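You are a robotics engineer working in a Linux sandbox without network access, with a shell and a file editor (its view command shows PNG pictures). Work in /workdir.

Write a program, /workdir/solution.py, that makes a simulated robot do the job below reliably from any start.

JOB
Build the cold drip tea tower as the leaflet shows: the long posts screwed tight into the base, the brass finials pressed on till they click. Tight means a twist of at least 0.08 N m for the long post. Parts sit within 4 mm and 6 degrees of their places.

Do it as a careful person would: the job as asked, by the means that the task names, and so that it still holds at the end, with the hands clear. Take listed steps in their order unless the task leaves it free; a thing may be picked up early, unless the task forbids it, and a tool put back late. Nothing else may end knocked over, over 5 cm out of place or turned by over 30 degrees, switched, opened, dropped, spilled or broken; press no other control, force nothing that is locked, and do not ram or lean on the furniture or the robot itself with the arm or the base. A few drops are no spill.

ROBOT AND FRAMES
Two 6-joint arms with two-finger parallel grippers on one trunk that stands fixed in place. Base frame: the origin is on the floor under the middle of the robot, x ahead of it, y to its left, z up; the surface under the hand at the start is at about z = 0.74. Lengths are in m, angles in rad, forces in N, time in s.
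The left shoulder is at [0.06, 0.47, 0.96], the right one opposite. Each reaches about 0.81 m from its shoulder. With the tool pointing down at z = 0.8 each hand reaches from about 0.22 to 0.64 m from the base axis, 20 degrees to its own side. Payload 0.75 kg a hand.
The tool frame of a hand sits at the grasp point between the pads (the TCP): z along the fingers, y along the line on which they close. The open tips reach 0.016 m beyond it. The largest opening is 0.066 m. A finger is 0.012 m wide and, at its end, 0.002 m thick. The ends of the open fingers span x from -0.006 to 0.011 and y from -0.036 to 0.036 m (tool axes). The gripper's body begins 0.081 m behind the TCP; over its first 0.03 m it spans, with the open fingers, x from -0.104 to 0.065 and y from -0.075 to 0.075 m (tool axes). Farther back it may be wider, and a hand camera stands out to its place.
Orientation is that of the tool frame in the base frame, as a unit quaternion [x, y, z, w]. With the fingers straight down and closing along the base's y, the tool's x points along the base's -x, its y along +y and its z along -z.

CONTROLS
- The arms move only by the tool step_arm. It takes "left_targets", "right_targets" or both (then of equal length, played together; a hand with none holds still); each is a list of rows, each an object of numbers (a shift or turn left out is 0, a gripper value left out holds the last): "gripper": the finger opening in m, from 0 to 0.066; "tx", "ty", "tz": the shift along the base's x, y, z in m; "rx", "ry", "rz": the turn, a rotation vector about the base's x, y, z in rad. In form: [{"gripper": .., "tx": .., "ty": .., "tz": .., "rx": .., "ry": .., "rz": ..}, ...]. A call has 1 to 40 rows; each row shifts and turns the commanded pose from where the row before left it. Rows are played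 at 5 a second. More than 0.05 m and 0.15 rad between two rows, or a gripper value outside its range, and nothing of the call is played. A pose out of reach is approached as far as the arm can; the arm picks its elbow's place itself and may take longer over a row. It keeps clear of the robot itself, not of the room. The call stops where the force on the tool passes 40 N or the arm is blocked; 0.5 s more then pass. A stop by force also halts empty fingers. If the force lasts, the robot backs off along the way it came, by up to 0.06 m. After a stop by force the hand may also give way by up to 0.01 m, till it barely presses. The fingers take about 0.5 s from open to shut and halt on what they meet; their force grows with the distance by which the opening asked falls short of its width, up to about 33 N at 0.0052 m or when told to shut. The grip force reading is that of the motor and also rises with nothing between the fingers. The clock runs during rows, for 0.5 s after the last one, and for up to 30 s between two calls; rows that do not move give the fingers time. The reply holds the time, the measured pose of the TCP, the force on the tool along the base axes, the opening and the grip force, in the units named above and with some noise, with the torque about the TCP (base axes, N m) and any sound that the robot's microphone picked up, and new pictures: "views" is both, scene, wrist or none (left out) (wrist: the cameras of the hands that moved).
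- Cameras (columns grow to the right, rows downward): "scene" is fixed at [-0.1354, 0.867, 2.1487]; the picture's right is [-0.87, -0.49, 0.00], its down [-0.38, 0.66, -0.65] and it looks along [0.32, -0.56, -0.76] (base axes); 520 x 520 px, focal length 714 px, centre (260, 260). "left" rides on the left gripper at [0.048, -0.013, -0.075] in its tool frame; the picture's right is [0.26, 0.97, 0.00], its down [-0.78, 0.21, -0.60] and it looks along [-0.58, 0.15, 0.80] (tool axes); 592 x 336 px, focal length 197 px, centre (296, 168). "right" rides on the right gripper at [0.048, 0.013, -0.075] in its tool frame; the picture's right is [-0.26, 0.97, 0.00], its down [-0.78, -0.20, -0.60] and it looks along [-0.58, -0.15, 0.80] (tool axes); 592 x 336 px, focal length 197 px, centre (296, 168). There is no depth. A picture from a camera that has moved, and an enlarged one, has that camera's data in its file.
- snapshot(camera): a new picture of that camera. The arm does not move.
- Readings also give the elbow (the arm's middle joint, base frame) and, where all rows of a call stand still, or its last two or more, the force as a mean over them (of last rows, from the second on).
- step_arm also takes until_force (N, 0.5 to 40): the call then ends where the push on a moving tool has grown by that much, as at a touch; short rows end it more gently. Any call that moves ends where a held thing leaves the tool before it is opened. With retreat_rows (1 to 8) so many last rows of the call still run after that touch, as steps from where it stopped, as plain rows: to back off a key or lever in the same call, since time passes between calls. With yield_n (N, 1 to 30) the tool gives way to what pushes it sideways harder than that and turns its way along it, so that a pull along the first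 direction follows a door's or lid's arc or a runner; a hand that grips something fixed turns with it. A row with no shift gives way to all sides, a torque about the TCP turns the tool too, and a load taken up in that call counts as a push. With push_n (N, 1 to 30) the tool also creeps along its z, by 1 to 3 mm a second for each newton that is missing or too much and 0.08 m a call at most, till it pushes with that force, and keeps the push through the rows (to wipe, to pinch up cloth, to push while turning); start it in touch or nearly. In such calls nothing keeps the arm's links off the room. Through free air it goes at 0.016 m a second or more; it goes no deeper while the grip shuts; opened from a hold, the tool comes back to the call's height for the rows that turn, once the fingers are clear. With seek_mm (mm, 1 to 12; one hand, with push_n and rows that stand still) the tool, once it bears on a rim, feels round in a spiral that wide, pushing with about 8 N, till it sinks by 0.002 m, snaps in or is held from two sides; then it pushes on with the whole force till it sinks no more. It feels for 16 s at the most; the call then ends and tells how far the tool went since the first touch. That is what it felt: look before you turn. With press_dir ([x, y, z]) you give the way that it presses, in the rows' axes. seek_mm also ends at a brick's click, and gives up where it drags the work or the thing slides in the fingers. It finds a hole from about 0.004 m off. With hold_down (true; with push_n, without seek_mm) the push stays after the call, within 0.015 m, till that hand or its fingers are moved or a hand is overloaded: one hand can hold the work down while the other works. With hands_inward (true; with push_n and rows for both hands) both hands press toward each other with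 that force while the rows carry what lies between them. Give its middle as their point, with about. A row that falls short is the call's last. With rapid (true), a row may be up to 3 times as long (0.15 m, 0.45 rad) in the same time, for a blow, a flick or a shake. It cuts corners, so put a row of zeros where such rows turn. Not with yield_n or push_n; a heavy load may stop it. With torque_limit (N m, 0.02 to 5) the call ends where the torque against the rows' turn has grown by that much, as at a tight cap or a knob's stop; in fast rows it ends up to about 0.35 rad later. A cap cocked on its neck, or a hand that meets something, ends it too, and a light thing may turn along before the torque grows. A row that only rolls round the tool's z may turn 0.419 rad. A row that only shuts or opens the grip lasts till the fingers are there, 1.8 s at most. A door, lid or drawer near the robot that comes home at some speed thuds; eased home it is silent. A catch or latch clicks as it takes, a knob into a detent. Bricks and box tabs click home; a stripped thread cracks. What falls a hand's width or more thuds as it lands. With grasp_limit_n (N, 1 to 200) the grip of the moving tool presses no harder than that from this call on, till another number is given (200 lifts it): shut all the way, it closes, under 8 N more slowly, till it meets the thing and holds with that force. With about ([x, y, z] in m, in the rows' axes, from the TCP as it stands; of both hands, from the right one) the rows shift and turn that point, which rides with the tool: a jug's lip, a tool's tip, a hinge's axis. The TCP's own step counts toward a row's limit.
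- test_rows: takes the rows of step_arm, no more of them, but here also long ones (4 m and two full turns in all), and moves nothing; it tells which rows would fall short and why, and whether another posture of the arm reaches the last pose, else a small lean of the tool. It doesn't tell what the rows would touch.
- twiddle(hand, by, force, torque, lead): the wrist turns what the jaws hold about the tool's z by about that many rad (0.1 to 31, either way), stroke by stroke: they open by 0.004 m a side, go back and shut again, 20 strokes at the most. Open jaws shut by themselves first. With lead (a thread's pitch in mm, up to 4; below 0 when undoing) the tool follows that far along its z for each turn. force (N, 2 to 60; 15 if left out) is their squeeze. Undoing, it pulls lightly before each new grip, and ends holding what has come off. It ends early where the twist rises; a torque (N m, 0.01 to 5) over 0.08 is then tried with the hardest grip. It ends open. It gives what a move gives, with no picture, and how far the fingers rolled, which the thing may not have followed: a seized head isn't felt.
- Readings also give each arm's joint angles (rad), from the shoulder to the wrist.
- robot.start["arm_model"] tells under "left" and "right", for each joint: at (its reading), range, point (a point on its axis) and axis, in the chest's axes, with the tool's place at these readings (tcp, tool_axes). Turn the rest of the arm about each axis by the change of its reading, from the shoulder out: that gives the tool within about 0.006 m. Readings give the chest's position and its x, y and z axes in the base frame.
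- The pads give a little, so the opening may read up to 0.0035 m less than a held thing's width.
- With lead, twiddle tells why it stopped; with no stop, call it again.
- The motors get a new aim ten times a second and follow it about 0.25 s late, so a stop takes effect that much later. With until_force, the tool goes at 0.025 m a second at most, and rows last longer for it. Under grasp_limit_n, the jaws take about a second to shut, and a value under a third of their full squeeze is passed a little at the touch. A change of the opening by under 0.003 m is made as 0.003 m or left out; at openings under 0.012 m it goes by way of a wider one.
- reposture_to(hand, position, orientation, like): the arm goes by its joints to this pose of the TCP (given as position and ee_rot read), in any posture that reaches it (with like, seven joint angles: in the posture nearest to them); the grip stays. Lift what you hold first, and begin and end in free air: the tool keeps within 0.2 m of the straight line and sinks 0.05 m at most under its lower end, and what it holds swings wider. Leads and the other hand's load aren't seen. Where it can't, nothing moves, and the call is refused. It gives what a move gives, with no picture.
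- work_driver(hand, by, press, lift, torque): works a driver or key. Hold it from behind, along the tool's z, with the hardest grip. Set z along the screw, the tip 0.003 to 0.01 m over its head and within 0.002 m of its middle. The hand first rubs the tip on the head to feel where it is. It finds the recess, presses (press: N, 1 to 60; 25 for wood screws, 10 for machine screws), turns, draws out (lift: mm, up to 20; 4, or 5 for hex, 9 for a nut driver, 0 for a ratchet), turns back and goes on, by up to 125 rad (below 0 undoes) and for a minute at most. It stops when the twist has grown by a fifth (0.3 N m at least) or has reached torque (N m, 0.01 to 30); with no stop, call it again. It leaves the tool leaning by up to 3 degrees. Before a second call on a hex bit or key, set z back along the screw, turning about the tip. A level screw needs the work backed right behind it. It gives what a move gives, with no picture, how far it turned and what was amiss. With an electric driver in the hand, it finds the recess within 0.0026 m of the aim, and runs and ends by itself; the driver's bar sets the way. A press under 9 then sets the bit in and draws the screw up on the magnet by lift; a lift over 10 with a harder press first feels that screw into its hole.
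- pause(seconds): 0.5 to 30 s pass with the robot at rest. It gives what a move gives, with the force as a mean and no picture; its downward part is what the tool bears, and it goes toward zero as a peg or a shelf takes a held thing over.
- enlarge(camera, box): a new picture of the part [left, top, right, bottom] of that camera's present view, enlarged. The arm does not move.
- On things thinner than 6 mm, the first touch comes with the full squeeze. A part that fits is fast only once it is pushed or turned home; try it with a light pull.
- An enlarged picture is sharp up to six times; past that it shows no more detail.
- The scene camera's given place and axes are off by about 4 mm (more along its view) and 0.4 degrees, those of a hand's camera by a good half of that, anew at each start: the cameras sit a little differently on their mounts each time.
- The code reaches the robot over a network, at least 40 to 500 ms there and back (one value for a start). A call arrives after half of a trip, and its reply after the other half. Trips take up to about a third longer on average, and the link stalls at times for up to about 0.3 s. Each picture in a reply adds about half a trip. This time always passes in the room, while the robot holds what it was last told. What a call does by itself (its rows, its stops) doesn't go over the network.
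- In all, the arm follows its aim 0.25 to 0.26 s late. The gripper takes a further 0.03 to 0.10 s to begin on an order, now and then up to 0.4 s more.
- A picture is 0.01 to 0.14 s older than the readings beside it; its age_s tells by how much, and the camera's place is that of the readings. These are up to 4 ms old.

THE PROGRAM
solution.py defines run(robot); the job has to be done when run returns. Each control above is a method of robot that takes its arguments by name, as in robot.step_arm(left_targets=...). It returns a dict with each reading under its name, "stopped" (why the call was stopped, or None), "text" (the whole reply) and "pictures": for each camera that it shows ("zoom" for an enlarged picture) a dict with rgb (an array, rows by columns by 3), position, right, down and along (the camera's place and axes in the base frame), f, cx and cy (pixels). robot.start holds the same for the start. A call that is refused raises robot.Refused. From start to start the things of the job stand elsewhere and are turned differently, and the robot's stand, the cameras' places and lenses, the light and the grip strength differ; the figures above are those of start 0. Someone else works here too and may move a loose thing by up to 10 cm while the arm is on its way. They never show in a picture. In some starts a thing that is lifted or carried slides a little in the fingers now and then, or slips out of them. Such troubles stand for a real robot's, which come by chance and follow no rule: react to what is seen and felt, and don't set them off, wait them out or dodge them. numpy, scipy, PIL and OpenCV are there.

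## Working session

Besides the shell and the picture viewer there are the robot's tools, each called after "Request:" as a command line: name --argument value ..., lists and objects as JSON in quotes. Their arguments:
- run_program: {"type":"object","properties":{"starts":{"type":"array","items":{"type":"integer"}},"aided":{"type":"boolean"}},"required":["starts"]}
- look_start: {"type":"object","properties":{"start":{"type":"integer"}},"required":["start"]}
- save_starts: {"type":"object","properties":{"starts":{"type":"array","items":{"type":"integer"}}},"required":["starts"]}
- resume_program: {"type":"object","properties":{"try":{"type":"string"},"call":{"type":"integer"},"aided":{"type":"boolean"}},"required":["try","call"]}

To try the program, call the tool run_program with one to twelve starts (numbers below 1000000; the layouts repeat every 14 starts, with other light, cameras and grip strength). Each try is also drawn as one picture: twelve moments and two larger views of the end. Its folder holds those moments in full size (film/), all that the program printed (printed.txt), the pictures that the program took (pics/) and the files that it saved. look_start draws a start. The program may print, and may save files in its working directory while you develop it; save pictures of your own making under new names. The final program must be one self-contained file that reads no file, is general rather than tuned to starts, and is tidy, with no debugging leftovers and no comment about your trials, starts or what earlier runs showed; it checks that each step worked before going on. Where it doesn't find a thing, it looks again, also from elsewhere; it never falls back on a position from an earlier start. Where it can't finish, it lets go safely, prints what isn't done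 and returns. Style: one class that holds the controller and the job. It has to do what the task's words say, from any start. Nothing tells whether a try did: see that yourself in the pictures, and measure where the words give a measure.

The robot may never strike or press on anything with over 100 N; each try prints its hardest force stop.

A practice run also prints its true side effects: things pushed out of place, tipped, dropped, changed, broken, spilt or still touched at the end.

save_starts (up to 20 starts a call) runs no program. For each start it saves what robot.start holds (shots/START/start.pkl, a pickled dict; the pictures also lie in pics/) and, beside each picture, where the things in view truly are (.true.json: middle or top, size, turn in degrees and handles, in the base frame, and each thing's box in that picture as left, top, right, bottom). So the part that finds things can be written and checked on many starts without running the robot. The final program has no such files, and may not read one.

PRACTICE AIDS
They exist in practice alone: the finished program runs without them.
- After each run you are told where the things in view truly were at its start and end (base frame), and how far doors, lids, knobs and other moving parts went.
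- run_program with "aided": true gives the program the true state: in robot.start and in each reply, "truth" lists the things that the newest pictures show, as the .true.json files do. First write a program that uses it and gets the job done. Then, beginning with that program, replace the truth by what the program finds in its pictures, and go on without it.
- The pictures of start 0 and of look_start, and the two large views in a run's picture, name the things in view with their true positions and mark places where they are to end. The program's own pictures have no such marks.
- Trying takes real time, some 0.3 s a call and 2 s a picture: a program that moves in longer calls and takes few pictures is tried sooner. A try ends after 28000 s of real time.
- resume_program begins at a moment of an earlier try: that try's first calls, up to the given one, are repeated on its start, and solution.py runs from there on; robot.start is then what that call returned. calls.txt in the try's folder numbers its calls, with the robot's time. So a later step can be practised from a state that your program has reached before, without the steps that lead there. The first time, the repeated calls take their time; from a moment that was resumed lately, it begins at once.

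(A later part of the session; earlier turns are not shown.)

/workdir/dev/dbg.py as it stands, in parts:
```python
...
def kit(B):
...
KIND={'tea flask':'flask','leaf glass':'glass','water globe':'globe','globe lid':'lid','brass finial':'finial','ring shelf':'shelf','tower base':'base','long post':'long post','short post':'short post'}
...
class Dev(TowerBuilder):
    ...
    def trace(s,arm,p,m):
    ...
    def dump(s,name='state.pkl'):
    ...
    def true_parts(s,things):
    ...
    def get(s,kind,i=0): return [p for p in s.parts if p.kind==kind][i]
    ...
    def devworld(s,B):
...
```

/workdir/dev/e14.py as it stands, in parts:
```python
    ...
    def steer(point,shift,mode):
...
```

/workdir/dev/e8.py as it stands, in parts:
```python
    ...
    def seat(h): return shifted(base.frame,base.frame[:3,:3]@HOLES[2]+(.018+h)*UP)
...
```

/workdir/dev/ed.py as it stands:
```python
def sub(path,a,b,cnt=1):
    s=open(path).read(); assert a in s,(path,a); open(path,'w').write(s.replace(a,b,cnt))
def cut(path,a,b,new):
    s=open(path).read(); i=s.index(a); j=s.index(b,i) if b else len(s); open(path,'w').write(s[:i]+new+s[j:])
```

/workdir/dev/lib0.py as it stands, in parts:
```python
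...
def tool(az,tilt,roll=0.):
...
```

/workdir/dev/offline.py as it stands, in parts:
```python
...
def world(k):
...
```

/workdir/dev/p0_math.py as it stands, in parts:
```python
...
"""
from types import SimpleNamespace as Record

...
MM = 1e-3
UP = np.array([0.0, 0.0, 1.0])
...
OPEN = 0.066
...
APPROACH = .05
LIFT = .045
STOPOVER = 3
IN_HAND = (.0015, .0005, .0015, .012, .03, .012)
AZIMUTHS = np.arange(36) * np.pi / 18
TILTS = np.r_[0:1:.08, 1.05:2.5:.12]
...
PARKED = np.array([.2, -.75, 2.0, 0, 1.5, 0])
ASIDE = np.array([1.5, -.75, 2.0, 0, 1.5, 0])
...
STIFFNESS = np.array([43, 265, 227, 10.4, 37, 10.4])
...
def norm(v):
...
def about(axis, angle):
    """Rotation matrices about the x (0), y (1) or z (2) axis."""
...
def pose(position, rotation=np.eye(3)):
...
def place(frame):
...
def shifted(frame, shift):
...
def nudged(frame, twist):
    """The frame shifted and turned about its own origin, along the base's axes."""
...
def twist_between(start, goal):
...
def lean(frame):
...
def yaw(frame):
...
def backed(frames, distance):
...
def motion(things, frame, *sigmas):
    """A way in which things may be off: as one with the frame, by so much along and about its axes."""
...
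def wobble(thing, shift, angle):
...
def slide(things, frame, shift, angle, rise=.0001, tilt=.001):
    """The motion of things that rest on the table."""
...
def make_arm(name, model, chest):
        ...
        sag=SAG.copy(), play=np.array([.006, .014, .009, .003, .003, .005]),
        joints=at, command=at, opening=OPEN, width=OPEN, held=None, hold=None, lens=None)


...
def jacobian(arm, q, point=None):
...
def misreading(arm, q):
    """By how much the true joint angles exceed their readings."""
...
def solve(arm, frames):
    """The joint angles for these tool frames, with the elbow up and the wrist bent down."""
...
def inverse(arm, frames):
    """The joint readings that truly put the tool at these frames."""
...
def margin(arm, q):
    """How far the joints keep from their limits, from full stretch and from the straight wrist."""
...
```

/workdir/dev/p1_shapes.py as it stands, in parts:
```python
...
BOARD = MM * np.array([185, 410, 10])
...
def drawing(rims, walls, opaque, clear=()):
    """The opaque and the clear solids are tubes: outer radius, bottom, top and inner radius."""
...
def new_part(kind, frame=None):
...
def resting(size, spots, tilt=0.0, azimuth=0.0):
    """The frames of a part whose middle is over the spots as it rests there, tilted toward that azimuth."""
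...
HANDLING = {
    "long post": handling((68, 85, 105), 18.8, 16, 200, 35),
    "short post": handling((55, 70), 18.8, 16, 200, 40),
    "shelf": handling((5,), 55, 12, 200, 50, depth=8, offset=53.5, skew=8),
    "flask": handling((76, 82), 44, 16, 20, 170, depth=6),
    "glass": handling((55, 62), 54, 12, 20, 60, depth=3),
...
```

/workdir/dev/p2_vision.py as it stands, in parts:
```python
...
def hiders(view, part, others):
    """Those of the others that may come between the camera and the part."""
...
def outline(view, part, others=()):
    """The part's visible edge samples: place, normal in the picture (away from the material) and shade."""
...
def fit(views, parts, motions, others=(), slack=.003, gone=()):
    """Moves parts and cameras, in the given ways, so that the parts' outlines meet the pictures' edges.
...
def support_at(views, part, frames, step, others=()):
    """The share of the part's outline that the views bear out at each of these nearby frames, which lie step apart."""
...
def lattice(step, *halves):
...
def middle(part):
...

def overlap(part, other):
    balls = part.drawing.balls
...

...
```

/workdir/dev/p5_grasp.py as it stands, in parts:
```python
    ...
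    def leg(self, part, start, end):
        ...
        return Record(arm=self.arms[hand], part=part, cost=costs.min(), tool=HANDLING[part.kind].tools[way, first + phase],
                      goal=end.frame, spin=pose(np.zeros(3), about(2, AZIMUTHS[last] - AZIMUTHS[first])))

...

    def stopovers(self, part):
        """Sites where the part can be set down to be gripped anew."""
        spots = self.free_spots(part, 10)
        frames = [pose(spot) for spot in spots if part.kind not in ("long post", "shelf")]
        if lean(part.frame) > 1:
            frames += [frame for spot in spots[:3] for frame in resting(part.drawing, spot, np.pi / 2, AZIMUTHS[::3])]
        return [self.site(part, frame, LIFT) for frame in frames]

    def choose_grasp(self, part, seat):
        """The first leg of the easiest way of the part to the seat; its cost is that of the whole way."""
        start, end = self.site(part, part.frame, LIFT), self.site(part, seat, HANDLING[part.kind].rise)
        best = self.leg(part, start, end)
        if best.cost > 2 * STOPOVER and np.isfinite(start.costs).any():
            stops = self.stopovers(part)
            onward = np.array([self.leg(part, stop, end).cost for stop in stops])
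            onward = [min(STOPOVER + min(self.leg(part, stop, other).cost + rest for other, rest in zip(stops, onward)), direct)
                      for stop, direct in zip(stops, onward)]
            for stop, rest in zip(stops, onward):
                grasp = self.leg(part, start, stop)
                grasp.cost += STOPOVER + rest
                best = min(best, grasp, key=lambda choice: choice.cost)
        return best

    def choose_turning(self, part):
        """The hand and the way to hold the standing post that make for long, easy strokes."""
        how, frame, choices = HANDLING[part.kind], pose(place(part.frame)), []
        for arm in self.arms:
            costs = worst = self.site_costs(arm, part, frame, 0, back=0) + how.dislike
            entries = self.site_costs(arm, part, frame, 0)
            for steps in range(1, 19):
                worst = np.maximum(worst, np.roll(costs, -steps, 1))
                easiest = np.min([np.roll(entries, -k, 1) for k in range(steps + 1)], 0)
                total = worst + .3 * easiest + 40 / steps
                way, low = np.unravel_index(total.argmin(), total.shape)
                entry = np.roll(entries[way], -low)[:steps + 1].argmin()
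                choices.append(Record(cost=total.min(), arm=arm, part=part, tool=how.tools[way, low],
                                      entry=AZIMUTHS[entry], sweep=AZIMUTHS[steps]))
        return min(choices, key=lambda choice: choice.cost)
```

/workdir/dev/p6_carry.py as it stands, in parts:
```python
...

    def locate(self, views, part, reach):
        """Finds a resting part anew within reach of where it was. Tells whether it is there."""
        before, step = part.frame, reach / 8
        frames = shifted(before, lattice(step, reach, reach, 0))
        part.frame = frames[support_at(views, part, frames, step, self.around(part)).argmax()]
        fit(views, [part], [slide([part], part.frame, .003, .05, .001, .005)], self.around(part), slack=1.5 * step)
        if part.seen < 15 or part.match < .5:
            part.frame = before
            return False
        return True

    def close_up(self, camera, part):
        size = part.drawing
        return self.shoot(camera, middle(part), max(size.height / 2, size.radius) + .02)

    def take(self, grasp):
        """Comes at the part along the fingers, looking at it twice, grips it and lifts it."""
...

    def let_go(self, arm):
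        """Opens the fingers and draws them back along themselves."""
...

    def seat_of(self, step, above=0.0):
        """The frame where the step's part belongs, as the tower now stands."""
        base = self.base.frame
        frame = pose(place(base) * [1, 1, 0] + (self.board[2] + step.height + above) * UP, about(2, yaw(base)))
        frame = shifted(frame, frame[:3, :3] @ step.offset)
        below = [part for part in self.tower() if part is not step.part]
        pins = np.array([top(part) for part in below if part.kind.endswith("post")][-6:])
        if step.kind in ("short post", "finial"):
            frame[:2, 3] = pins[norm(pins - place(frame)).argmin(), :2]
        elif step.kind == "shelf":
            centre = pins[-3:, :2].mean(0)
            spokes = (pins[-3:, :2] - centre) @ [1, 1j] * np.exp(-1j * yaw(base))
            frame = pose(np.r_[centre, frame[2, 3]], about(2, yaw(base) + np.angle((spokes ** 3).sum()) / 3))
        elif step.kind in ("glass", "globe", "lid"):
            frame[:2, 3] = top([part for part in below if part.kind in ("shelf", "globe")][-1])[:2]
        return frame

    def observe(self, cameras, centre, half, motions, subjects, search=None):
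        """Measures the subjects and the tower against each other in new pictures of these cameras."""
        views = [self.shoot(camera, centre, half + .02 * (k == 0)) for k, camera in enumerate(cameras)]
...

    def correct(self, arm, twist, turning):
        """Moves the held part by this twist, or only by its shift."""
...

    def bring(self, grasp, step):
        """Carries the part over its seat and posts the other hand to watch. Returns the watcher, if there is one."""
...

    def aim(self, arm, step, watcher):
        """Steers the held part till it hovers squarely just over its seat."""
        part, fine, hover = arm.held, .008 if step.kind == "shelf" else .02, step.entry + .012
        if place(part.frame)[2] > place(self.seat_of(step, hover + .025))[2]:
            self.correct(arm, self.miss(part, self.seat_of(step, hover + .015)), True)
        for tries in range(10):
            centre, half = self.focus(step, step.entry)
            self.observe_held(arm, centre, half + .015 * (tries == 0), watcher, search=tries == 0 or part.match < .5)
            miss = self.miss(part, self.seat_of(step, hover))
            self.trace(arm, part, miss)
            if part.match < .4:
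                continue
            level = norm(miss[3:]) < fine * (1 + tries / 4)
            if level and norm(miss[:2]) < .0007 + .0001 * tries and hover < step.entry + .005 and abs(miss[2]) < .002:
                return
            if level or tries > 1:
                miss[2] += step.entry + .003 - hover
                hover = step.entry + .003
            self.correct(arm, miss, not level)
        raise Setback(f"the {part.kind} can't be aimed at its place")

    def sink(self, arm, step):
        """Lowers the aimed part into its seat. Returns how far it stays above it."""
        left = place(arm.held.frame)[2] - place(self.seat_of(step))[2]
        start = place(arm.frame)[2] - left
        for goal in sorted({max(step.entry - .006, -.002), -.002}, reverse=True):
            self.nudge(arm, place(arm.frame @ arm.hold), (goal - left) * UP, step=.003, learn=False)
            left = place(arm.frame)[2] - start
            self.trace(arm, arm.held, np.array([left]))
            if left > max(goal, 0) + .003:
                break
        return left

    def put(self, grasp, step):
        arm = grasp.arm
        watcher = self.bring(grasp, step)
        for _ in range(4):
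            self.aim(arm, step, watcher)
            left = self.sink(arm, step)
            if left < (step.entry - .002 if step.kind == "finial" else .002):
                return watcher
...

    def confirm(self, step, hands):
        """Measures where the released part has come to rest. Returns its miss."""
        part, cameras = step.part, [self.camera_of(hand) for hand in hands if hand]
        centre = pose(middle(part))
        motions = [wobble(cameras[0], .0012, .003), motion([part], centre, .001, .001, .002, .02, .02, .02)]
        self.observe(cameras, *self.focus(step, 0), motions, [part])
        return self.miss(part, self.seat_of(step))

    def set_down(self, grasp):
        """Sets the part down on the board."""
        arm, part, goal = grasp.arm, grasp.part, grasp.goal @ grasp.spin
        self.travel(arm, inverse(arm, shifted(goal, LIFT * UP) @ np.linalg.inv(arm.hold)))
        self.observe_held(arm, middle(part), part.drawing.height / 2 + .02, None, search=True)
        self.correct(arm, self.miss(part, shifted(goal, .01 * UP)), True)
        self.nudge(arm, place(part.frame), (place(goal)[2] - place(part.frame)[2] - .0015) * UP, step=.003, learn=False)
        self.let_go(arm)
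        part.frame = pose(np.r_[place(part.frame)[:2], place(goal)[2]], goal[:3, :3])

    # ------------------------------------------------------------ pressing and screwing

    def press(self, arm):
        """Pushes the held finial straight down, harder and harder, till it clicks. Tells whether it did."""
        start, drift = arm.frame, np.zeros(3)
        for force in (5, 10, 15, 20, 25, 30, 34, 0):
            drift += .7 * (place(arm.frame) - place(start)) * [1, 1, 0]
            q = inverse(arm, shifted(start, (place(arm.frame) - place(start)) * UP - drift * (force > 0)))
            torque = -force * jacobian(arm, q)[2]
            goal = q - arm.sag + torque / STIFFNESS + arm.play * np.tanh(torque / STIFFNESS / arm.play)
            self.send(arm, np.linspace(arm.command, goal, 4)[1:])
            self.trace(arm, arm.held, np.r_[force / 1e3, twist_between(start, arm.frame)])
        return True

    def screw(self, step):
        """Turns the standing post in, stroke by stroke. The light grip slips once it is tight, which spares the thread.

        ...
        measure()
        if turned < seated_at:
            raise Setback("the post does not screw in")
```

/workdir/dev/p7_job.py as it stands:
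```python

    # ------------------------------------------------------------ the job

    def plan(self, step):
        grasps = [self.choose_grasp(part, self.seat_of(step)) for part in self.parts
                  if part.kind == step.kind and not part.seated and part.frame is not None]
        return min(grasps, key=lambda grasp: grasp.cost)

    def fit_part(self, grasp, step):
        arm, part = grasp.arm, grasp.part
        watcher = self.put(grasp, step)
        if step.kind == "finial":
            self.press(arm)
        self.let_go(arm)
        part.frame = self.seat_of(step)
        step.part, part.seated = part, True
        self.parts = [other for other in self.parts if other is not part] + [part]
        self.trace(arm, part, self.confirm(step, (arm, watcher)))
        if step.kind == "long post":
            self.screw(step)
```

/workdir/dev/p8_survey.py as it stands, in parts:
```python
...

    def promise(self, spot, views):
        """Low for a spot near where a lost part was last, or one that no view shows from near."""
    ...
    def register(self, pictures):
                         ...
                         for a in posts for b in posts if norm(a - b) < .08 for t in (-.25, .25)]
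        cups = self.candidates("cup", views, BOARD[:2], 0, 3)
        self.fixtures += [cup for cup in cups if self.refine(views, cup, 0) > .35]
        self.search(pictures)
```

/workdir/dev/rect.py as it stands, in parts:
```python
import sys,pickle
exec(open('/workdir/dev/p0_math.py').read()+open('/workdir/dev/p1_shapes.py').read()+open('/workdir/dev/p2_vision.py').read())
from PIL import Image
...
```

```bash
cd /workdir/dev; python3 - <<'E'
from ed import *
sub('p8_survey.py','''        cups = self.candidates("cup", views, BOARD[:2], 0, 3)
        self.fixtures += [cup for cup in cups if self.refine(views, cup, 0) > .35]
        self.search(pictures)
''','''        self.search(pictures)
        cups = [cup for cup in self.candidates("cup", pictures, BOARD[:2], 0, 3) if self.refine(pictures, cup, 0) > .45]
        self.fixtures += cups or [new_part("cup", pose(self.surface(place(part.frame))))
                                  for part in self.parts if part.kind == "globe" and not part.lost]
''')
sub('p8_survey.py','''    def promise(self''','''    def check_scene(self):
        """Looks whether the loose parts are still in their places, and searches for those that are not."""
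        view = self.shoot(self.scene, self.board, BOARD[1] + .03)
        for part in self.parts:
            if not part.seated and not part.lost:
                edges = outline(view, part, hiders(view, part, self.around(part)))
                if len(edges.points) > 30:
                    part.lost = support_at([view], part, shifted(part.frame, lattice(.002, .002, .002, 0)), .002, self.around(part)).max() < .15
        if self.lost():
            for arm in self.arms:
                self.park(arm, ASIDE)
            self.search([self.overview()])

    def promise(self''')
cut('p5_grasp.py','    def stopovers(','    def choose_turning(','''    def stopovers(self, part):
        """Sites where the part can be set down to be gripped anew."""
        spots = self.free_spots(part, 10)
        frames = [pose(spot) for spot in spots if part.kind not in ("long post", "shelf", "globe")]
        if part.kind == "globe":
            frames = [shifted(cup.frame, .004 * UP) for cup in self.fixtures if cup.kind == "cup"]
        elif lean(part.frame) > 1:
            frames += [frame for spot in spots[:3] for frame in resting(part.drawing, spot, np.pi / 2, AZIMUTHS[::3])]
        return [self.site(part, frame, LIFT) for frame in frames]

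    def relays(self, part, start, end, stops):
        """The first legs of ways that lead over one or two of the stops; each costs as much as its whole way."""
        onward = np.array([self.leg(part, stop, end).cost for stop in stops])
        grasps = [self.leg(part, start, stop) for stop in stops]
        for grasp, stop, direct in zip(grasps, stops, onward):
            further = min(self.leg(part, stop, other).cost + rest for other, rest in zip(stops, onward))
            grasp.cost, grasp.final = grasp.cost + STOPOVER + min(direct, STOPOVER + further), False
        return grasps

    def choose_grasp(self, part, step):
        """The first leg of the easiest way of the part to the step's seat."""
        start, end = self.site(part, part.frame, LIFT), self.site(part, self.seat_of(step), HANDLING[part.kind].rise)
        grasps = [self.leg(part, start, end)]
        if grasps[0].cost > 2 * STOPOVER and np.isfinite(start.costs).any():
            grasps += self.relays(part, start, end, self.stopovers(part))
        return min(grasps, key=lambda grasp: grasp.cost)

    def choose_rescue(self, part):
        """The grasp that moves the part away if the growing tower would shut it in, or None."""
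        step = [step for step in self.steps if step.kind == part.kind][-1]
        start, fixtures = self.site(part, part.frame, LIFT), self.fixtures
        ghost = Record(kind="tower", drawing=drawing([], [], [(82, 0, step.height / MM)]), frame=self.base.frame)
        self.fixtures = fixtures + [ghost]
        shut_in = self.site(part, part.frame, LIFT).costs.min() > start.costs.min() + STOPOVER
        stops = self.stopovers(part) if shut_in else []
        self.fixtures = fixtures
        if stops:
            end = self.site(part, self.seat_of(step), HANDLING[part.kind].rise)
            grasp = min(self.relays(part, start, end, stops), key=lambda grasp: grasp.cost)
            return grasp if np.isfinite(grasp.cost) else None
        return None

''')
sub('p5_grasp.py','goal=end.frame, spin=','goal=end.frame, final=True, spin=')
cut('p6_carry.py','    def locate(','    def close_up(','''    def locate(self, views, part, reach):
        """Finds a resting part anew within reach of where it was. Tells whether it is there."""
        before, step, others = part.frame, reach / 8, self.around(part)
        frames = shifted(before, lattice(step, reach, reach, 0))
        part.frame = frames[support_at(views, part, frames, step, others).argmax()]
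        tilt = .03 if lean(before) > .05 else .003
        fit(views, [part], [slide([part], pose(landmark(part)), .003, .05, .001, tilt)], others, slack=1.5 * step)
        self.trace(self.right, part, twist_between(before, part.frame))
        if trust(part) < .35:
            part.frame = before
            return False
        return True

''')
cut('p6_carry.py','    def take(','    def let_go(','''    def seize(self, grasp):
        """Comes at the part along the fingers, looking at it twice, and grips it."""
        arm, part, how = grasp.arm, grasp.part, HANDLING[grasp.part.kind]
        self.travel(arm, inverse(arm, backed(part.frame @ grasp.tool, APPROACH)))
        self.grip(arm, how.opening)
        for reach, back in ((.008, .028), (.004, .013)):
            if not self.locate([self.close_up(self.camera_of(arm), part)], part, reach) and back > .02:
                part.lost = not part.seated
                raise Setback(f"the {part.kind} is not where it was")
            goal = backed(part.frame @ grasp.tool, back)
            if back > .02:
                self.glide(arm, goal)
            self.settle(arm, place(goal), .002)
        self.settle(arm, place(part.frame @ grasp.tool), .001, tries=3)
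        self.trace(arm, part, twist_between(arm.frame, part.frame @ grasp.tool))
        self.grip(arm, 0, grasp_limit_n=how.squeeze)
        if abs(arm.width - how.width) > .007:
            part.lost = not part.seated
            raise Setback(f"the {part.kind} is not between the fingers")
        arm.held, arm.hold, arm.grasp = part, np.linalg.inv(arm.frame) @ part.frame, grasp

    def take(self, grasp):
        arm, part = grasp.arm, grasp.part
        self.seize(grasp)
        if part.kind == "shelf" and place(part.frame)[2] < self.board[2] + .03:
            self.fixtures.append(new_part("stand", pose(self.surface(place(part.frame)))))
        self.nudge(arm, place(arm.frame), LIFT * UP, step=.007)

''')
sub('p0_math.py','held=None, hold=None,','held=None, hold=None, grasp=None,')
cut('p6_carry.py','    def seat_of(','    def observe(','''    def seat_of(self, step, above=0.0):
        """The frame where the step's part belongs, as the tower now stands."""
        base = self.base.frame
        frame = pose(place(base) * [1, 1, 0] + (self.board[2] + step.height + above) * UP, about(2, yaw(base)))
        frame = shifted(frame, frame[:3, :3] @ step.offset)
        below = [earlier.part for earlier in self.steps if earlier.height < step.height and earlier.part]
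        pins = np.array([top(part) for part in below if part.kind.endswith("post")][-3:])
        rings = [earlier.part for earlier in self.steps if earlier.kind in ("shelf", "globe") and earlier.part and earlier is not step]
        if step.kind in ("short post", "finial") and len(pins) == 3:
            frame[:2, 3] = pins[norm(pins - place(frame)).argmin(), :2]
        elif step.kind == "shelf" and len(pins) == 3:
            centre = pins[:, :2].mean(0)
            spokes = (pins[:, :2] - centre) @ [1, 1j] * np.exp(-1j * yaw(base))
            frame = pose(np.r_[centre, frame[2, 3]], about(2, yaw(base) + np.angle((spokes ** 3).sum()) / 3))
        elif step.kind in ("glass", "globe", "lid") and rings:
            frame[:2, 3] = top(rings[-1])[:2]
        return frame

''')
cut('p6_carry.py','    def correct(','    def bring(','''    def steer(self, arm, twist):
        """Moves the held part by this twist. The big joints jerk when they reverse, so on a short way down
        the wrist alone corrects sideways, as long as that leaves the part nearly square."""
        part = arm.frame @ arm.hold
        slopes = jacobian(arm, arm.joints + misreading(arm, arm.joints), place(part) - arm.errors[6:9])
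        modes = np.c_[np.linalg.solve(slopes, np.eye(6)[2]), np.eye(6)[:, 3:]]
        weights = np.array([1, 1, 1, .015, .015, .06 if arm.held.kind == "shelf" else .01])
        move = modes @ np.linalg.lstsq(weights[:, None] * (slopes @ modes), weights * twist, rcond=None)[0]
        rest = twist - slopes @ move
        if -.015 < twist[2] < 0 and norm(rest[:2]) < .0005 and askew(arm.held, rest) < SQUARE:
            self.follow(arm, np.linspace(arm.joints, arm.joints + move, 3)[1:])
        else:
            self.glide(arm, nudged(part, twist) @ np.linalg.inv(arm.hold), step=.007)

    def push(self, arm, force, frame=None):
        """Bears straight down with that force, by leading each soft joint as far as it will give."""
        q = arm.joints if frame is None else inverse(arm, frame)
        give = -force * jacobian(arm, q, place(arm.held.frame))[2] / STIFFNESS
        self.send(arm, np.linspace(arm.command, q - arm.sag + give + arm.play * np.tanh(give / arm.play), 4)[1:])

''')
cut('p6_carry.py','    def aim(','    def confirm(','''    def aim(self, arm, step, watcher):
        """Lowers the held part look by look till it hovers squarely just over its seat. Returns its miss of the mouth."""
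        part, unseen = arm.held, 0
        for looks in range(14):
            above = place(part.frame)[2] - place(self.seat_of(step))[2]
            centre, half = self.focus(step, above)
            self.observe_held(arm, centre, half + .015 * (looks == 0), watcher, search=looks == 0 or part.match < .5)
            miss = self.miss(part, self.seat_of(step, step.entry))
            self.trace(arm, part, miss)
            if trust(part) < .35:
                unseen += 1
                if unseen == 3:
                    break
                continue
            gap, leeway = -miss[2], 1 + looks / 10
            if gap < .007 and norm(miss[:2]) < .001 * leeway and askew(part, miss) < SQUARE * leeway:
                return miss
            miss[2] += .018 if gap > .025 else max(gap - .006, .0045) if gap > .007 else .002 if gap > .004 else .013
            self.steer(arm, miss)
        raise Setback(f"the {part.kind} can't be aimed at its place")

    def sink(self, arm, step, miss):
        """Lowers the aimed part into its seat. Returns how far it stays above it."""
        floor = place(arm.frame @ arm.hold)[2] + miss[2] - step.entry

        def left():
            self.trace(arm, arm.held, np.array([place(arm.held.frame)[2] - floor]))
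            return place(arm.held.frame)[2] - floor

        self.steer(arm, miss - min(step.entry + .002, .006) * np.eye(6)[2])
        if left() > step.entry - .0025:
            self.push(arm, 3)
        if left() < step.entry - .002:
            if left() > .001:
                self.nudge(arm, place(arm.held.frame), -(left() + .002) * UP, step=.003, learn=False)
            for force in (3, 7):
                if left() > .0015 and step.kind != "finial":
                    self.push(arm, force)
        return left()

    def put(self, arm, step):
        """Sets the held part into its seat. Returns the hand that watched, if one did."""
        watcher = self.bring(arm.grasp, step)
        for _ in range(4):
            left = self.sink(arm, step, self.aim(arm, step, watcher))
            if left < (step.entry - .002 if step.kind == "finial" else .002):
                return watcher
            self.nudge(arm, place(arm.frame), (step.entry + .014 - left) * UP)
        raise Setback(f"the {step.kind} does not go in")

''')
cut('p6_carry.py','    def confirm(','    def screw(','''    def confirm(self, step, hands):
        """Measures where the released part has come to rest. Returns its miss, or None if it is not there."""
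        part, cameras = step.part, [self.camera_of(hand) for hand in hands if hand]
        motions = [wobble(cameras[0], .0012, .003), motion([part], pose(middle(part)), .001, .001, .002, .02, .02, .02)]
        self.observe(cameras, *self.focus(step, 0), motions, [part])
        miss = self.miss(part, self.seat_of(step))
        self.trace(hands[0], part, miss)
        return miss if trust(part) > .3 else None

    def set_down(self, arm, goal):
        """Sets the held part down at that frame."""
        part = arm.held
        self.travel(arm, inverse(arm, shifted(goal, LIFT * UP) @ np.linalg.inv(arm.hold)))
        self.observe_held(arm, middle(part), part.drawing.height / 2 + .02, None, search=True)
        self.steer(arm, self.miss(part, shifted(goal, .012 * UP)))
        self.nudge(arm, place(part.frame), (place(goal)[2] - place(part.frame)[2] - .002) * UP, step=.003, learn=False)
        self.let_go(arm)
        part.frame = pose(np.r_[place(part.frame)[:2], place(goal)[2]], goal[:3, :3])

    # ------------------------------------------------------------ pressing and screwing

    def press(self, arm):
        """Pushes the held finial straight down, harder and harder, till it clicks. Tells whether it did."""
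        start, drift, clicks = arm.frame, np.zeros(3), self.clicks
        for force in (5, 10, 15, 20, 24, 28, 32):
            drift += .7 * (place(arm.frame) - place(start)) * [1, 1, 0]
            self.push(arm, force, shifted(start, (place(arm.frame) - place(start)) * UP - drift))
            self.trace(arm, arm.held, np.r_[force / 1e3, twist_between(start, arm.frame)])
            if self.clicks > clicks:
                break
        self.push(arm, 0, shifted(start, (place(arm.frame) - place(start)) * UP))
        return self.clicks > clicks

''')
sub('p2_vision.py','def overlap(','''def askew(part, twist):
    """How much the twist turns the part in ways that matter."""
    return norm(twist[3:5]) + 2 * abs(twist[5]) * (part.kind == "shelf")


def overlap(''')
sub('p0_math.py','STOPOVER = 3\n','STOPOVER = 3\nSQUARE = .02\n')
open('p7_job.py','w').write('''
    # ------------------------------------------------------------ the job

    def loose(self):
        return [part for part in self.parts if not part.seated and not part.lost]

    def plan(self, step):
        """The next grasp: one that saves a part from being shut in, or else one that serves the step."""
        for part in self.loose():
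            grasp = part.kind not in (step.kind, "long post", "shelf") and self.choose_rescue(part)
            if grasp:
                return grasp
        alike = [other for other in self.steps if other.height == step.height and other.part is None]
        grasps = [[self.choose_grasp(part, other) for part in self.loose() if part.kind == step.kind] for other in alike]
        if not grasps[0]:
            raise Setback(f"no {step.kind} is to be found")
        costs = np.minimum([[grasp.cost for grasp in row] for row in grasps], [[1000]] + [[100]] * (len(alike) - 1))
        rows, columns = linear_sum_assignment(costs)
        grasp = grasps[0][columns[0] if rows[0] == 0 else costs[0].argmin()]
        if not np.isfinite(grasp.cost):
            raise Setback(f"no way is found to bring the {step.kind} to its place")
        return grasp

    def fit_part(self, arm, step):
        """Puts the held part in its place, lets go of it and checks that it stays there."""
        part = arm.held
        watcher = self.put(arm, step)
        step.done = self.press(arm) if step.kind == "finial" else step.kind != "long post"
        self.let_go(arm)
        part.frame = self.seat_of(step)
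        step.part, part.seated = part, True
        miss = self.confirm(step, (arm, watcher))
        if miss is None or norm(miss[:2]) > .003 or abs(miss[2]) > (step.entry if step.kind == "finial" else .003) or norm(miss[3:5]) > .08:
            step.part, step.done, part.seated, part.lost = None, False, False, miss is None
            raise Setback(f"the {step.kind} does not sit in its place")

    def press_again(self, step):
        site = self.site(step.part, step.part.frame, 0)
        grasp = self.leg(step.part, site, site)
        self.seize(grasp)
        step.done = self.press(grasp.arm)
        self.let_go(grasp.arm)
        miss = self.confirm(step, [grasp.arm])
        step.done |= miss is not None and miss[2] > -.001

    def advance(self, step):
        """Does the next thing that the step needs."""
        arm = next((arm for arm in self.arms if arm.held), None)
        if step.part is not None:
            (self.screw if step.kind == "long post" else self.press_again)(step)
        elif arm is None:
            self.check_scene()
            self.take(self.plan(step))
        elif arm.grasp.final:
            self.fit_part(arm, step)
        else:
            self.set_down(arm, arm.grasp.goal @ arm.grasp.spin)

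    def recover(self):
        """Brings both hands into free air after a setback, and notes what has slipped out of them."""
        for arm in self.arms:
            part = arm.held
            if part and arm.width < HANDLING[part.kind].width - .008:
                arm.held, part.lost = None, not part.seated
            with suppress(Setback):
                self.resync(arm, arm.joints)
                if arm.held and arm.held.seated:
                    self.let_go(arm)
                elif arm.held:
                    self.nudge(arm, place(arm.frame), .03 * UP, step=.007)
                elif self.clearance(arm, arm.joints[None])[0] < .02:
                    self.grip(arm, min(arm.width + .016, OPEN))
                    self.nudge(arm, place(arm.frame), -APPROACH * arm.frame[:3, 2], step=.008)

    def carry_out(self, step):
        """Works at the step till it is done, or till setbacks or detours have become too many."""
        setbacks = 0
        for _ in range(40):
            try:
                self.advance(step)
            except Setback as trouble:
                print(f"Setback: {trouble}.")
                setbacks += 1
                self.recover()
            if step.done or setbacks > 6:
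                break
        return step.done

    def withdraw(self):
        """Sets down what a hand still holds and takes both hands away from the work."""
        for arm in self.arms:
            with suppress(Setback):
                if arm.held:
                    self.put_aside(arm)
                self.park(arm)

    def put_aside(self, arm):
        """Sets the held part down where it was taken from."""
        self.set_down(arm, arm.grasp.origin)

    def build(self):
        try:
            self.prepare()
        except Setback as trouble:
            print(f"The tower is not begun: {trouble}.")
            return
        for step in self.steps:
            if not self.carry_out(step):
                break
        self.withdraw()
        missing = [step.kind for step in self.steps if not step.done]
        print(f"Not done: {', '.join(missing)}." if missing else "The tower is built.")
''')
sub('p5_grasp.py','goal=end.frame, final=True,','origin=start.frame, goal=end.frame, final=True,\n                     ')
sub('p0_math.py','from types import','from contextlib import suppress\nfrom types import')
sub('p6_carry.py','''        if turned < seated_at:
            raise Setback("the post does not screw in")''','''        if turned < seated_at:
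            raise Setback("the post does not screw in")
        step.done = True''')
E
cat > t_grasp.py <<'E'
exec(open('/workdir/dev/offline.py').read())
import sys
for k in map(int,sys.argv[1:]):
    b=world(k); print('== start',k,place(b.base.frame)*1e3)
    for step in b.steps:
        t=time.process_time()
        if not [p for p in b.parts if p.kind==step.kind and not p.seated]: print(step.kind,'none known'); continue
        out='%-10s'%step.kind; cost=0
        for _ in range(6):
            try: g=b.plan(step)
            except Setback as e: out+=' '+str(e); x=[p for p in b.loose() if p.kind==step.kind][0]; out+=' pick %.1f put %.1f'%(b.site(x,x.frame,LIFT).costs.min(),b.site(x,b.seat_of(step),HANDLING[x.kind].rise).costs.min()); cost=99; break
            x=g.part; cost=max(cost,g.cost); T=x.frame@g.tool; T2=g.goal@g.spin@g.tool
            out+=' %s %s c%.1f tilt %.2f>%.2f az %.0f>%.0f'%('' if x.kind==step.kind else x.kind,g.arm.name[0],g.cost,np.arccos(-T[2,2]),np.arccos(-T2[2,2]),*[np.degrees(np.arctan2(M[1,2],M[0,2])) for M in (T,T2)])+(' ROLL' if T[2,0]>0 else '')
            if g.final: break
            x.frame=g.goal; out+=' via %s'%(place(g.goal)[:2]*1e3)
        if x.kind=='shelf': b.fixtures.append(new_part("stand", pose(b.surface(place(x.frame)))))
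        x.frame=b.seat_of(step); x.seated=True; step.part=x
        if step.kind=='long post' and len(sys.argv)==2:
            w=b.choose_turning(x); out+=' | turn %s c%.1f sweep %.0f tilt %.2f h %.0f'%(w.arm.name[0],w.cost,np.degrees(w.sweep),np.arccos(-w.tool[2,2]),w.tool[2,3]*1e3)
        if cost>3.5 or len(sys.argv)==2: print(out,'cpu %.1f'%(time.process_time()-t))
E
python3 - <<'E'
import json,glob,pickle,numpy as np
# gather truth for all layouts
T={k:{} for k in range(14)}
for k in range(14):
    for c in ('scene','left','right'):
        for t in json.load(open(f'/workdir/shots/{k}/pics/000_{c}.true.json'))['things']: T[k][t['name'],tuple(np.round(t['centre'],2))]=t
for f in glob.glob('/workdir/runs/023_*/V.pkl'):
    k=int(f.split('start')[1].split('/')[0])%14
    for t in pickle.load(open(f,'rb'))['truth']:
        if not (k==5 and 'globe'==t['name'][-5:] and t['tilt']>5): T[k].setdefault((t['name'],tuple(np.round(t['centre'],2))),t)
pickle.dump({k:list(v.values()) for k,v in T.items()},open('/workdir/dev/truths.pkl','wb'))
for k,v in T.items(): print(k,[(t['name'][-6:],t['centre'],t['tilt'],t['yaw'],t['foot_top_z']) for t in v.values() if t['tilt']>2 and 'leaflet' not in t['name'] or t['name']=='drip tower leaflet'],[sum(t['name']==n for t in v.values()) for n in ('brass finial','globe lid','water globe','leaf glass','tea flask')])
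E
```

```text
0 [('eaflet', [0.796, 0.014, 0.873], 0, -90.0, [0.74, 1.005])] [3, 1, 1, 1, 1]
1 [] [3, 0, 1, 1, 1]
2 [] [3, 1, 1, 1, 1]
3 [] [3, 1, 1, 1, 1]
4 [] [3, 1, 1, 1, 1]
5 [] [3, 1, 1, 1, 1]
6 [] [3, 1, 1, 1, 1]
7 [] [3, 1, 1, 1, 1]
8 [] [3, 1, 1, 1, 1]
9 [('finial', [0.701, 0.207, 0.751], 87, -125.0, [0.736, 0.766])] [3, 1, 1, 1, 1]
10 [] [3, 1, 1, 1, 1]
11 [('finial', [0.671, 0.176, 0.753], 143, -21.0, [0.734, 0.772]), ('eaflet', [0.779, 0.127, 0.873], 0, -89.0, [0.74, 1.005])] [3, 1, 1, 1, 1]
12 [(' flask', [0.48, -0.365, 0.793], 14, -138.0, [0.736, 0.85])] [3, 1, 1, 1, 1]
13 [(' glass', [0.641, -0.351, 0.781], 16, -121.0, [0.735, 0.828]), ('eaflet', [0.761, 0.113, 0.873], 0, -91.0, [0.74, 1.005])] [3, 1, 1, 1, 1]
```

```bash
cd /workdir/dev; cat > offline.py <<'E'
import subprocess,pickle,json,os
if not os.environ.get('NOBUILD'): subprocess.run('cd /workdir/dev; cat p0_math.py p1_shapes.py p2_vision.py p3_ctl.py p[4-8]_*.py dbg.py > /tmp/build_%d.py'%os.getpid(),shell=True,check=True)
exec(compile(open('/tmp/build_%d.py'%os.getpid()).read(),'/tmp/build_%d.py'%os.getpid(),'exec'))
BASES={0:(.435,-.09),10:(.435,-.09),4:(.485,-.09),2:(.485,.01),3:(.485,.01)}; BASES.update({k:(.435,.01) for k in (1,6,11,13)}); BASES.update({k:(.485,.06) for k in (5,7,8,9,12)})
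def world(k):
    st=pickle.load(open(f'/workdir/shots/{k}/start.pkl','rb')); b=Dev(Record(start=st)); b.parts=kit(BASES[k]); b.devworld(BASES[k])
    T=pickle.load(open('/workdir/dev/truths.pkl','rb'))[k]; b.true_parts(T)
    for t in T:
        if t['tilt']>2 and t['name'] in KIND:
            p=min(b.parts,key=lambda p:norm(place(p.frame)[:2]-t['centre'][:2])); az={9:-22,11:180,12:-90,13:0}[k]
            R=about(2,np.radians(az))@about(1,np.radians(t['tilt'])); p.frame=pose(np.array(t['centre'])-R[:,2]*p.drawing.height/2,R)
    b.leaflet=max([b.leaflet]+[middle(p)[0]+p.drawing.radius-b.board[0] for p in b.parts])
    for a in b.arms: a.joints=PARKED*[a.side,1,1,1,1,1]
    return b
E
export OMP_NUM_THREADS=1;  (python3 t_grasp.py 0 1 2 3 4 5 6 > /tmp/o1 2>&1 & python3 t_grasp.py 7 8 9 10 11 12 13 > /tmp/o2 2>&1; wait); cat /tmp/o1 /tmp/o2
```

```text
== start 0 [435. -90. 750.]
lid         l c3.9 tilt 1.05>1.05 az -10>-60 cpu 0.2
== start 1 [435.  10. 750.]
lid none known
== start 2 [485.  10. 750.]
flask      no way is found to bring the flask to its place pick 0.4 put inf cpu 8.7
lid        no way is found to bring the lid to its place pick inf put 1.4 cpu 0.2
== start 3 [485.  10. 750.]
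flask      no way is found to bring the flask to its place pick 0.5 put inf cpu 5.9
lid        no way is found to bring the lid to its place pick inf put 1.4 cpu 0.2
== start 4 [485. -90. 750.]
lid         l c5.4 tilt 1.05>1.05 az -70>-50 cpu 0.2
== start 5 [485.  60. 750.]
== start 6 [435.  10. 750.]
== start 7 [485.  60. 750.]
lid        no way is found to bring the lid to its place pick inf put 1.4 cpu 0.2
== start 8 [485.  60. 750.]
short post  r c3.8 tilt 0.24>0.24 az -10>70 via [345. -20.]  l c0.4 tilt 0.64>0.64 az -20>-40 cpu 23.8
lid        no way is found to bring the lid to its place pick inf put 1.4 cpu 0.2
== start 9 [485.  60. 750.]
Traceback (most recent call last):
  File "/workdir/dev/t_grasp.py", line 10, in <module>
    try: g=b.plan(step)
           ~~~~~~^^^^^^
  File "/tmp/build_4599.py", line 1451, in plan
    grasp = part.kind not in (step.kind, "long post", "shelf") and self.choose_rescue(part)
                                                                   ~~~~~~~~~~~~~~~~~~^^^^^^
  File "/tmp/build_4599.py", line 1125, in choose_rescue
    stops = self.stopovers(part) if shut_in else []
            ~~~~~~~~~~~~~~^^^^^^
  File "/tmp/build_4599.py", line 1093, in stopovers
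    spots = self.free_spots(part, 10)
  File "/tmp/build_4599.py", line 1081, in free_spots
    room = np.min([norm((spots - middle(other))[:, :2]) - other.drawing.radius - .03 * other.seated
                                                                                       ^^^^^^^^^^^^
AttributeError: 'types.SimpleNamespace' object has no attribute 'seated'
```

```bash
cd /workdir/dev; python3 - <<'E'
from ed import *
sub('p5_grasp.py','''ghost = Record(kind="tower", drawing=drawing([], [], [(82, 0, step.height / MM)]), frame=self.base.frame)
''','''ghost = Record(**{**vars(self.base), "drawing": drawing([], [], [(82, 0, step.height / MM)])})
''')
E
cat > t_why.py <<'E'
exec(open('/workdir/dev/offline.py').read())
import sys
def why(b,part,frame,rise,n=3,back=APPROACH):
    how=HANDLING[part.kind]; si=Record(drawing=part.drawing,frame=frame); tools=frame@how.tools.reshape(-1,4,4)
    st=[(backed(tools,k*back),how.opening) for k in (0,.4,1)]+[(shifted(tools,up*UP),how.width) for up in np.arange(rise,0,-.045)]
    for arm in b.arms:
        q=inverse(arm,np.array([f for f,_ in st])); room=margin(arm,q).min(0); al=np.nonzero(room>0)[0]
        if not len(al): print('   ',arm.name,'unreachable',room.max()); continue
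        obs=[o for o in b.parts+b.fixtures if o is not part]; G=[]
        for k,(_,op) in enumerate(st):
            c,r=arm_balls(arm,q[k,al],op); g=[gap_to(o,c,r) for o in obs]+[gap_to(si,c,r) if op==how.opening else 1+0*c[...,0]]
            P,F=b.parts,b.fixtures; b.parts=b.fixtures=[]; g.append(b.room_gaps(c,r)); b.parts,b.fixtures=P,F; G.append(g)
        G=np.array(G); G[...,:FINGER_BALLS]*=2; m=G.min((0,1,3))
        for i in np.argsort(-m)[:n]:
            k,o,ball=np.unravel_index(G[:,:,i].argmin(),G[:,:,i].shape); T=tools[al[i]]
            print('   ',arm.name,'gap %.1f room %.2f tilt %.2f az %.0f%s z%.0f'%(m[i]*1e3,room[al[i]],np.arccos(-T[2,2]),np.degrees(np.arctan2(T[1,2],T[0,2])),' ROLL' if T[2,0]>0 else '',(T[2,3]-frame[2,3])*1e3),'station',k,([x.kind for x in obs]+['self','room'])[o],'ball',ball,(hand_balls(.03,arm.side)[ball]*1e3 if ball<len(hand_balls(.03,1)) else ''))
if __name__=='__main__':
  k=int(sys.argv[1]); kind=sys.argv[2]; b=world(k); x=b.get(kind)
  for i,step in enumerate(b.steps):
    if step.kind==kind and len(sys.argv)>3: print('put'); why(b,x,b.seat_of(step),HANDLING[kind].rise); break
    if len(sys.argv)==3 and i in (0,1,3,6,9,13): print('before',i,step.kind); why(b,x,x.frame,LIFT,2)
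    p=sorted([p for p in b.loose() if p.kind==step.kind],key=lambda p:-p.frame[1,3])[0]; p.frame=b.seat_of(step); p.seated=True; step.part=p
E
export OMP_NUM_THREADS=1; python3 t_why.py 2 lid; python3 t_why.py 2 flask put;  python3 t_why.py 7 lid
```

```text
before 0 long post
    left unreachable -0.1540417391205331
    right gap -2.3 room 0.00 tilt 0.88 az 30 ROLL z29 station 2 short post ball 72 [-12.  38. -95.  18.]
before 1 long post
    left unreachable -0.1540417391205331
    right gap -2.3 room 0.00 tilt 0.88 az 30 ROLL z29 station 2 short post ball 72 [-12.  38. -95.  18.]
before 3 flask
    left unreachable -0.1540417391205331
    right gap -2.3 room 0.00 tilt 0.88 az 30 ROLL z29 station 2 short post ball 72 [-12.  38. -95.  18.]
before 6 short post
    left unreachable -0.1540417391205331
    right gap -15.9 room 0.00 tilt 0.88 az 30 ROLL z29 station 3 shelf ball 74 [  8. -62. -95.  18.]
before 9 shelf
    left unreachable -0.1540417391205331
    right gap -15.9 room 0.00 tilt 0.88 az 30 ROLL z29 station 3 shelf ball 74 [  8. -62. -95.  18.]
before 13 globe
    left unreachable -0.1540417391205331
    right gap -15.9 room 0.00 tilt 0.88 az 30 ROLL z29 station 3 shelf ball 74 [  8. -62. -95.  18.]
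put
    left gap 1.3 room 0.18 tilt 0.48 az -40 z89 station 0 long post ball 77 [  8.  13. -95.  18.]
    left gap 1.0 room 0.19 tilt 0.48 az -50 z89 station 0 long post ball 77 [  8.  13. -95.  18.]
    left gap -0.9 room 0.01 tilt 0.40 az -60 ROLL z80 station 0 long post ball 71 [-12.  13. -95.  18.]
    right gap -1.5 room 0.19 tilt 0.56 az 60 z89 station 0 long post ball 76 [  8. -13. -95.  18.]
    right gap -3.4 room 0.00 tilt 0.48 az 50 z83 station 0 long post ball 76 [  8. -13. -95.  18.]
    right gap -3.7 room 0.06 tilt 0.96 az 60 ROLL z83 station 0 long post ball 76 [  8. -13. -95.  18.]
before 0 long post
    left unreachable -0.016619728046439075
    right unreachable -0.12210682159882924
before 1 long post
    left unreachable -0.016619728046439075
    right unreachable -0.12210682159882924
before 3 flask
    left unreachable -0.016619728046439075
    right unreachable -0.12210682159882924
before 6 short post
    left unreachable -0.016619728046439075
    right unreachable -0.12210682159882924
before 9 shelf
    left unreachable -0.016619728046439075
    right unreachable -0.12210682159882924
before 13 globe
    left unreachable -0.016619728046439075
    right unreachable -0.12210682159882924
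```

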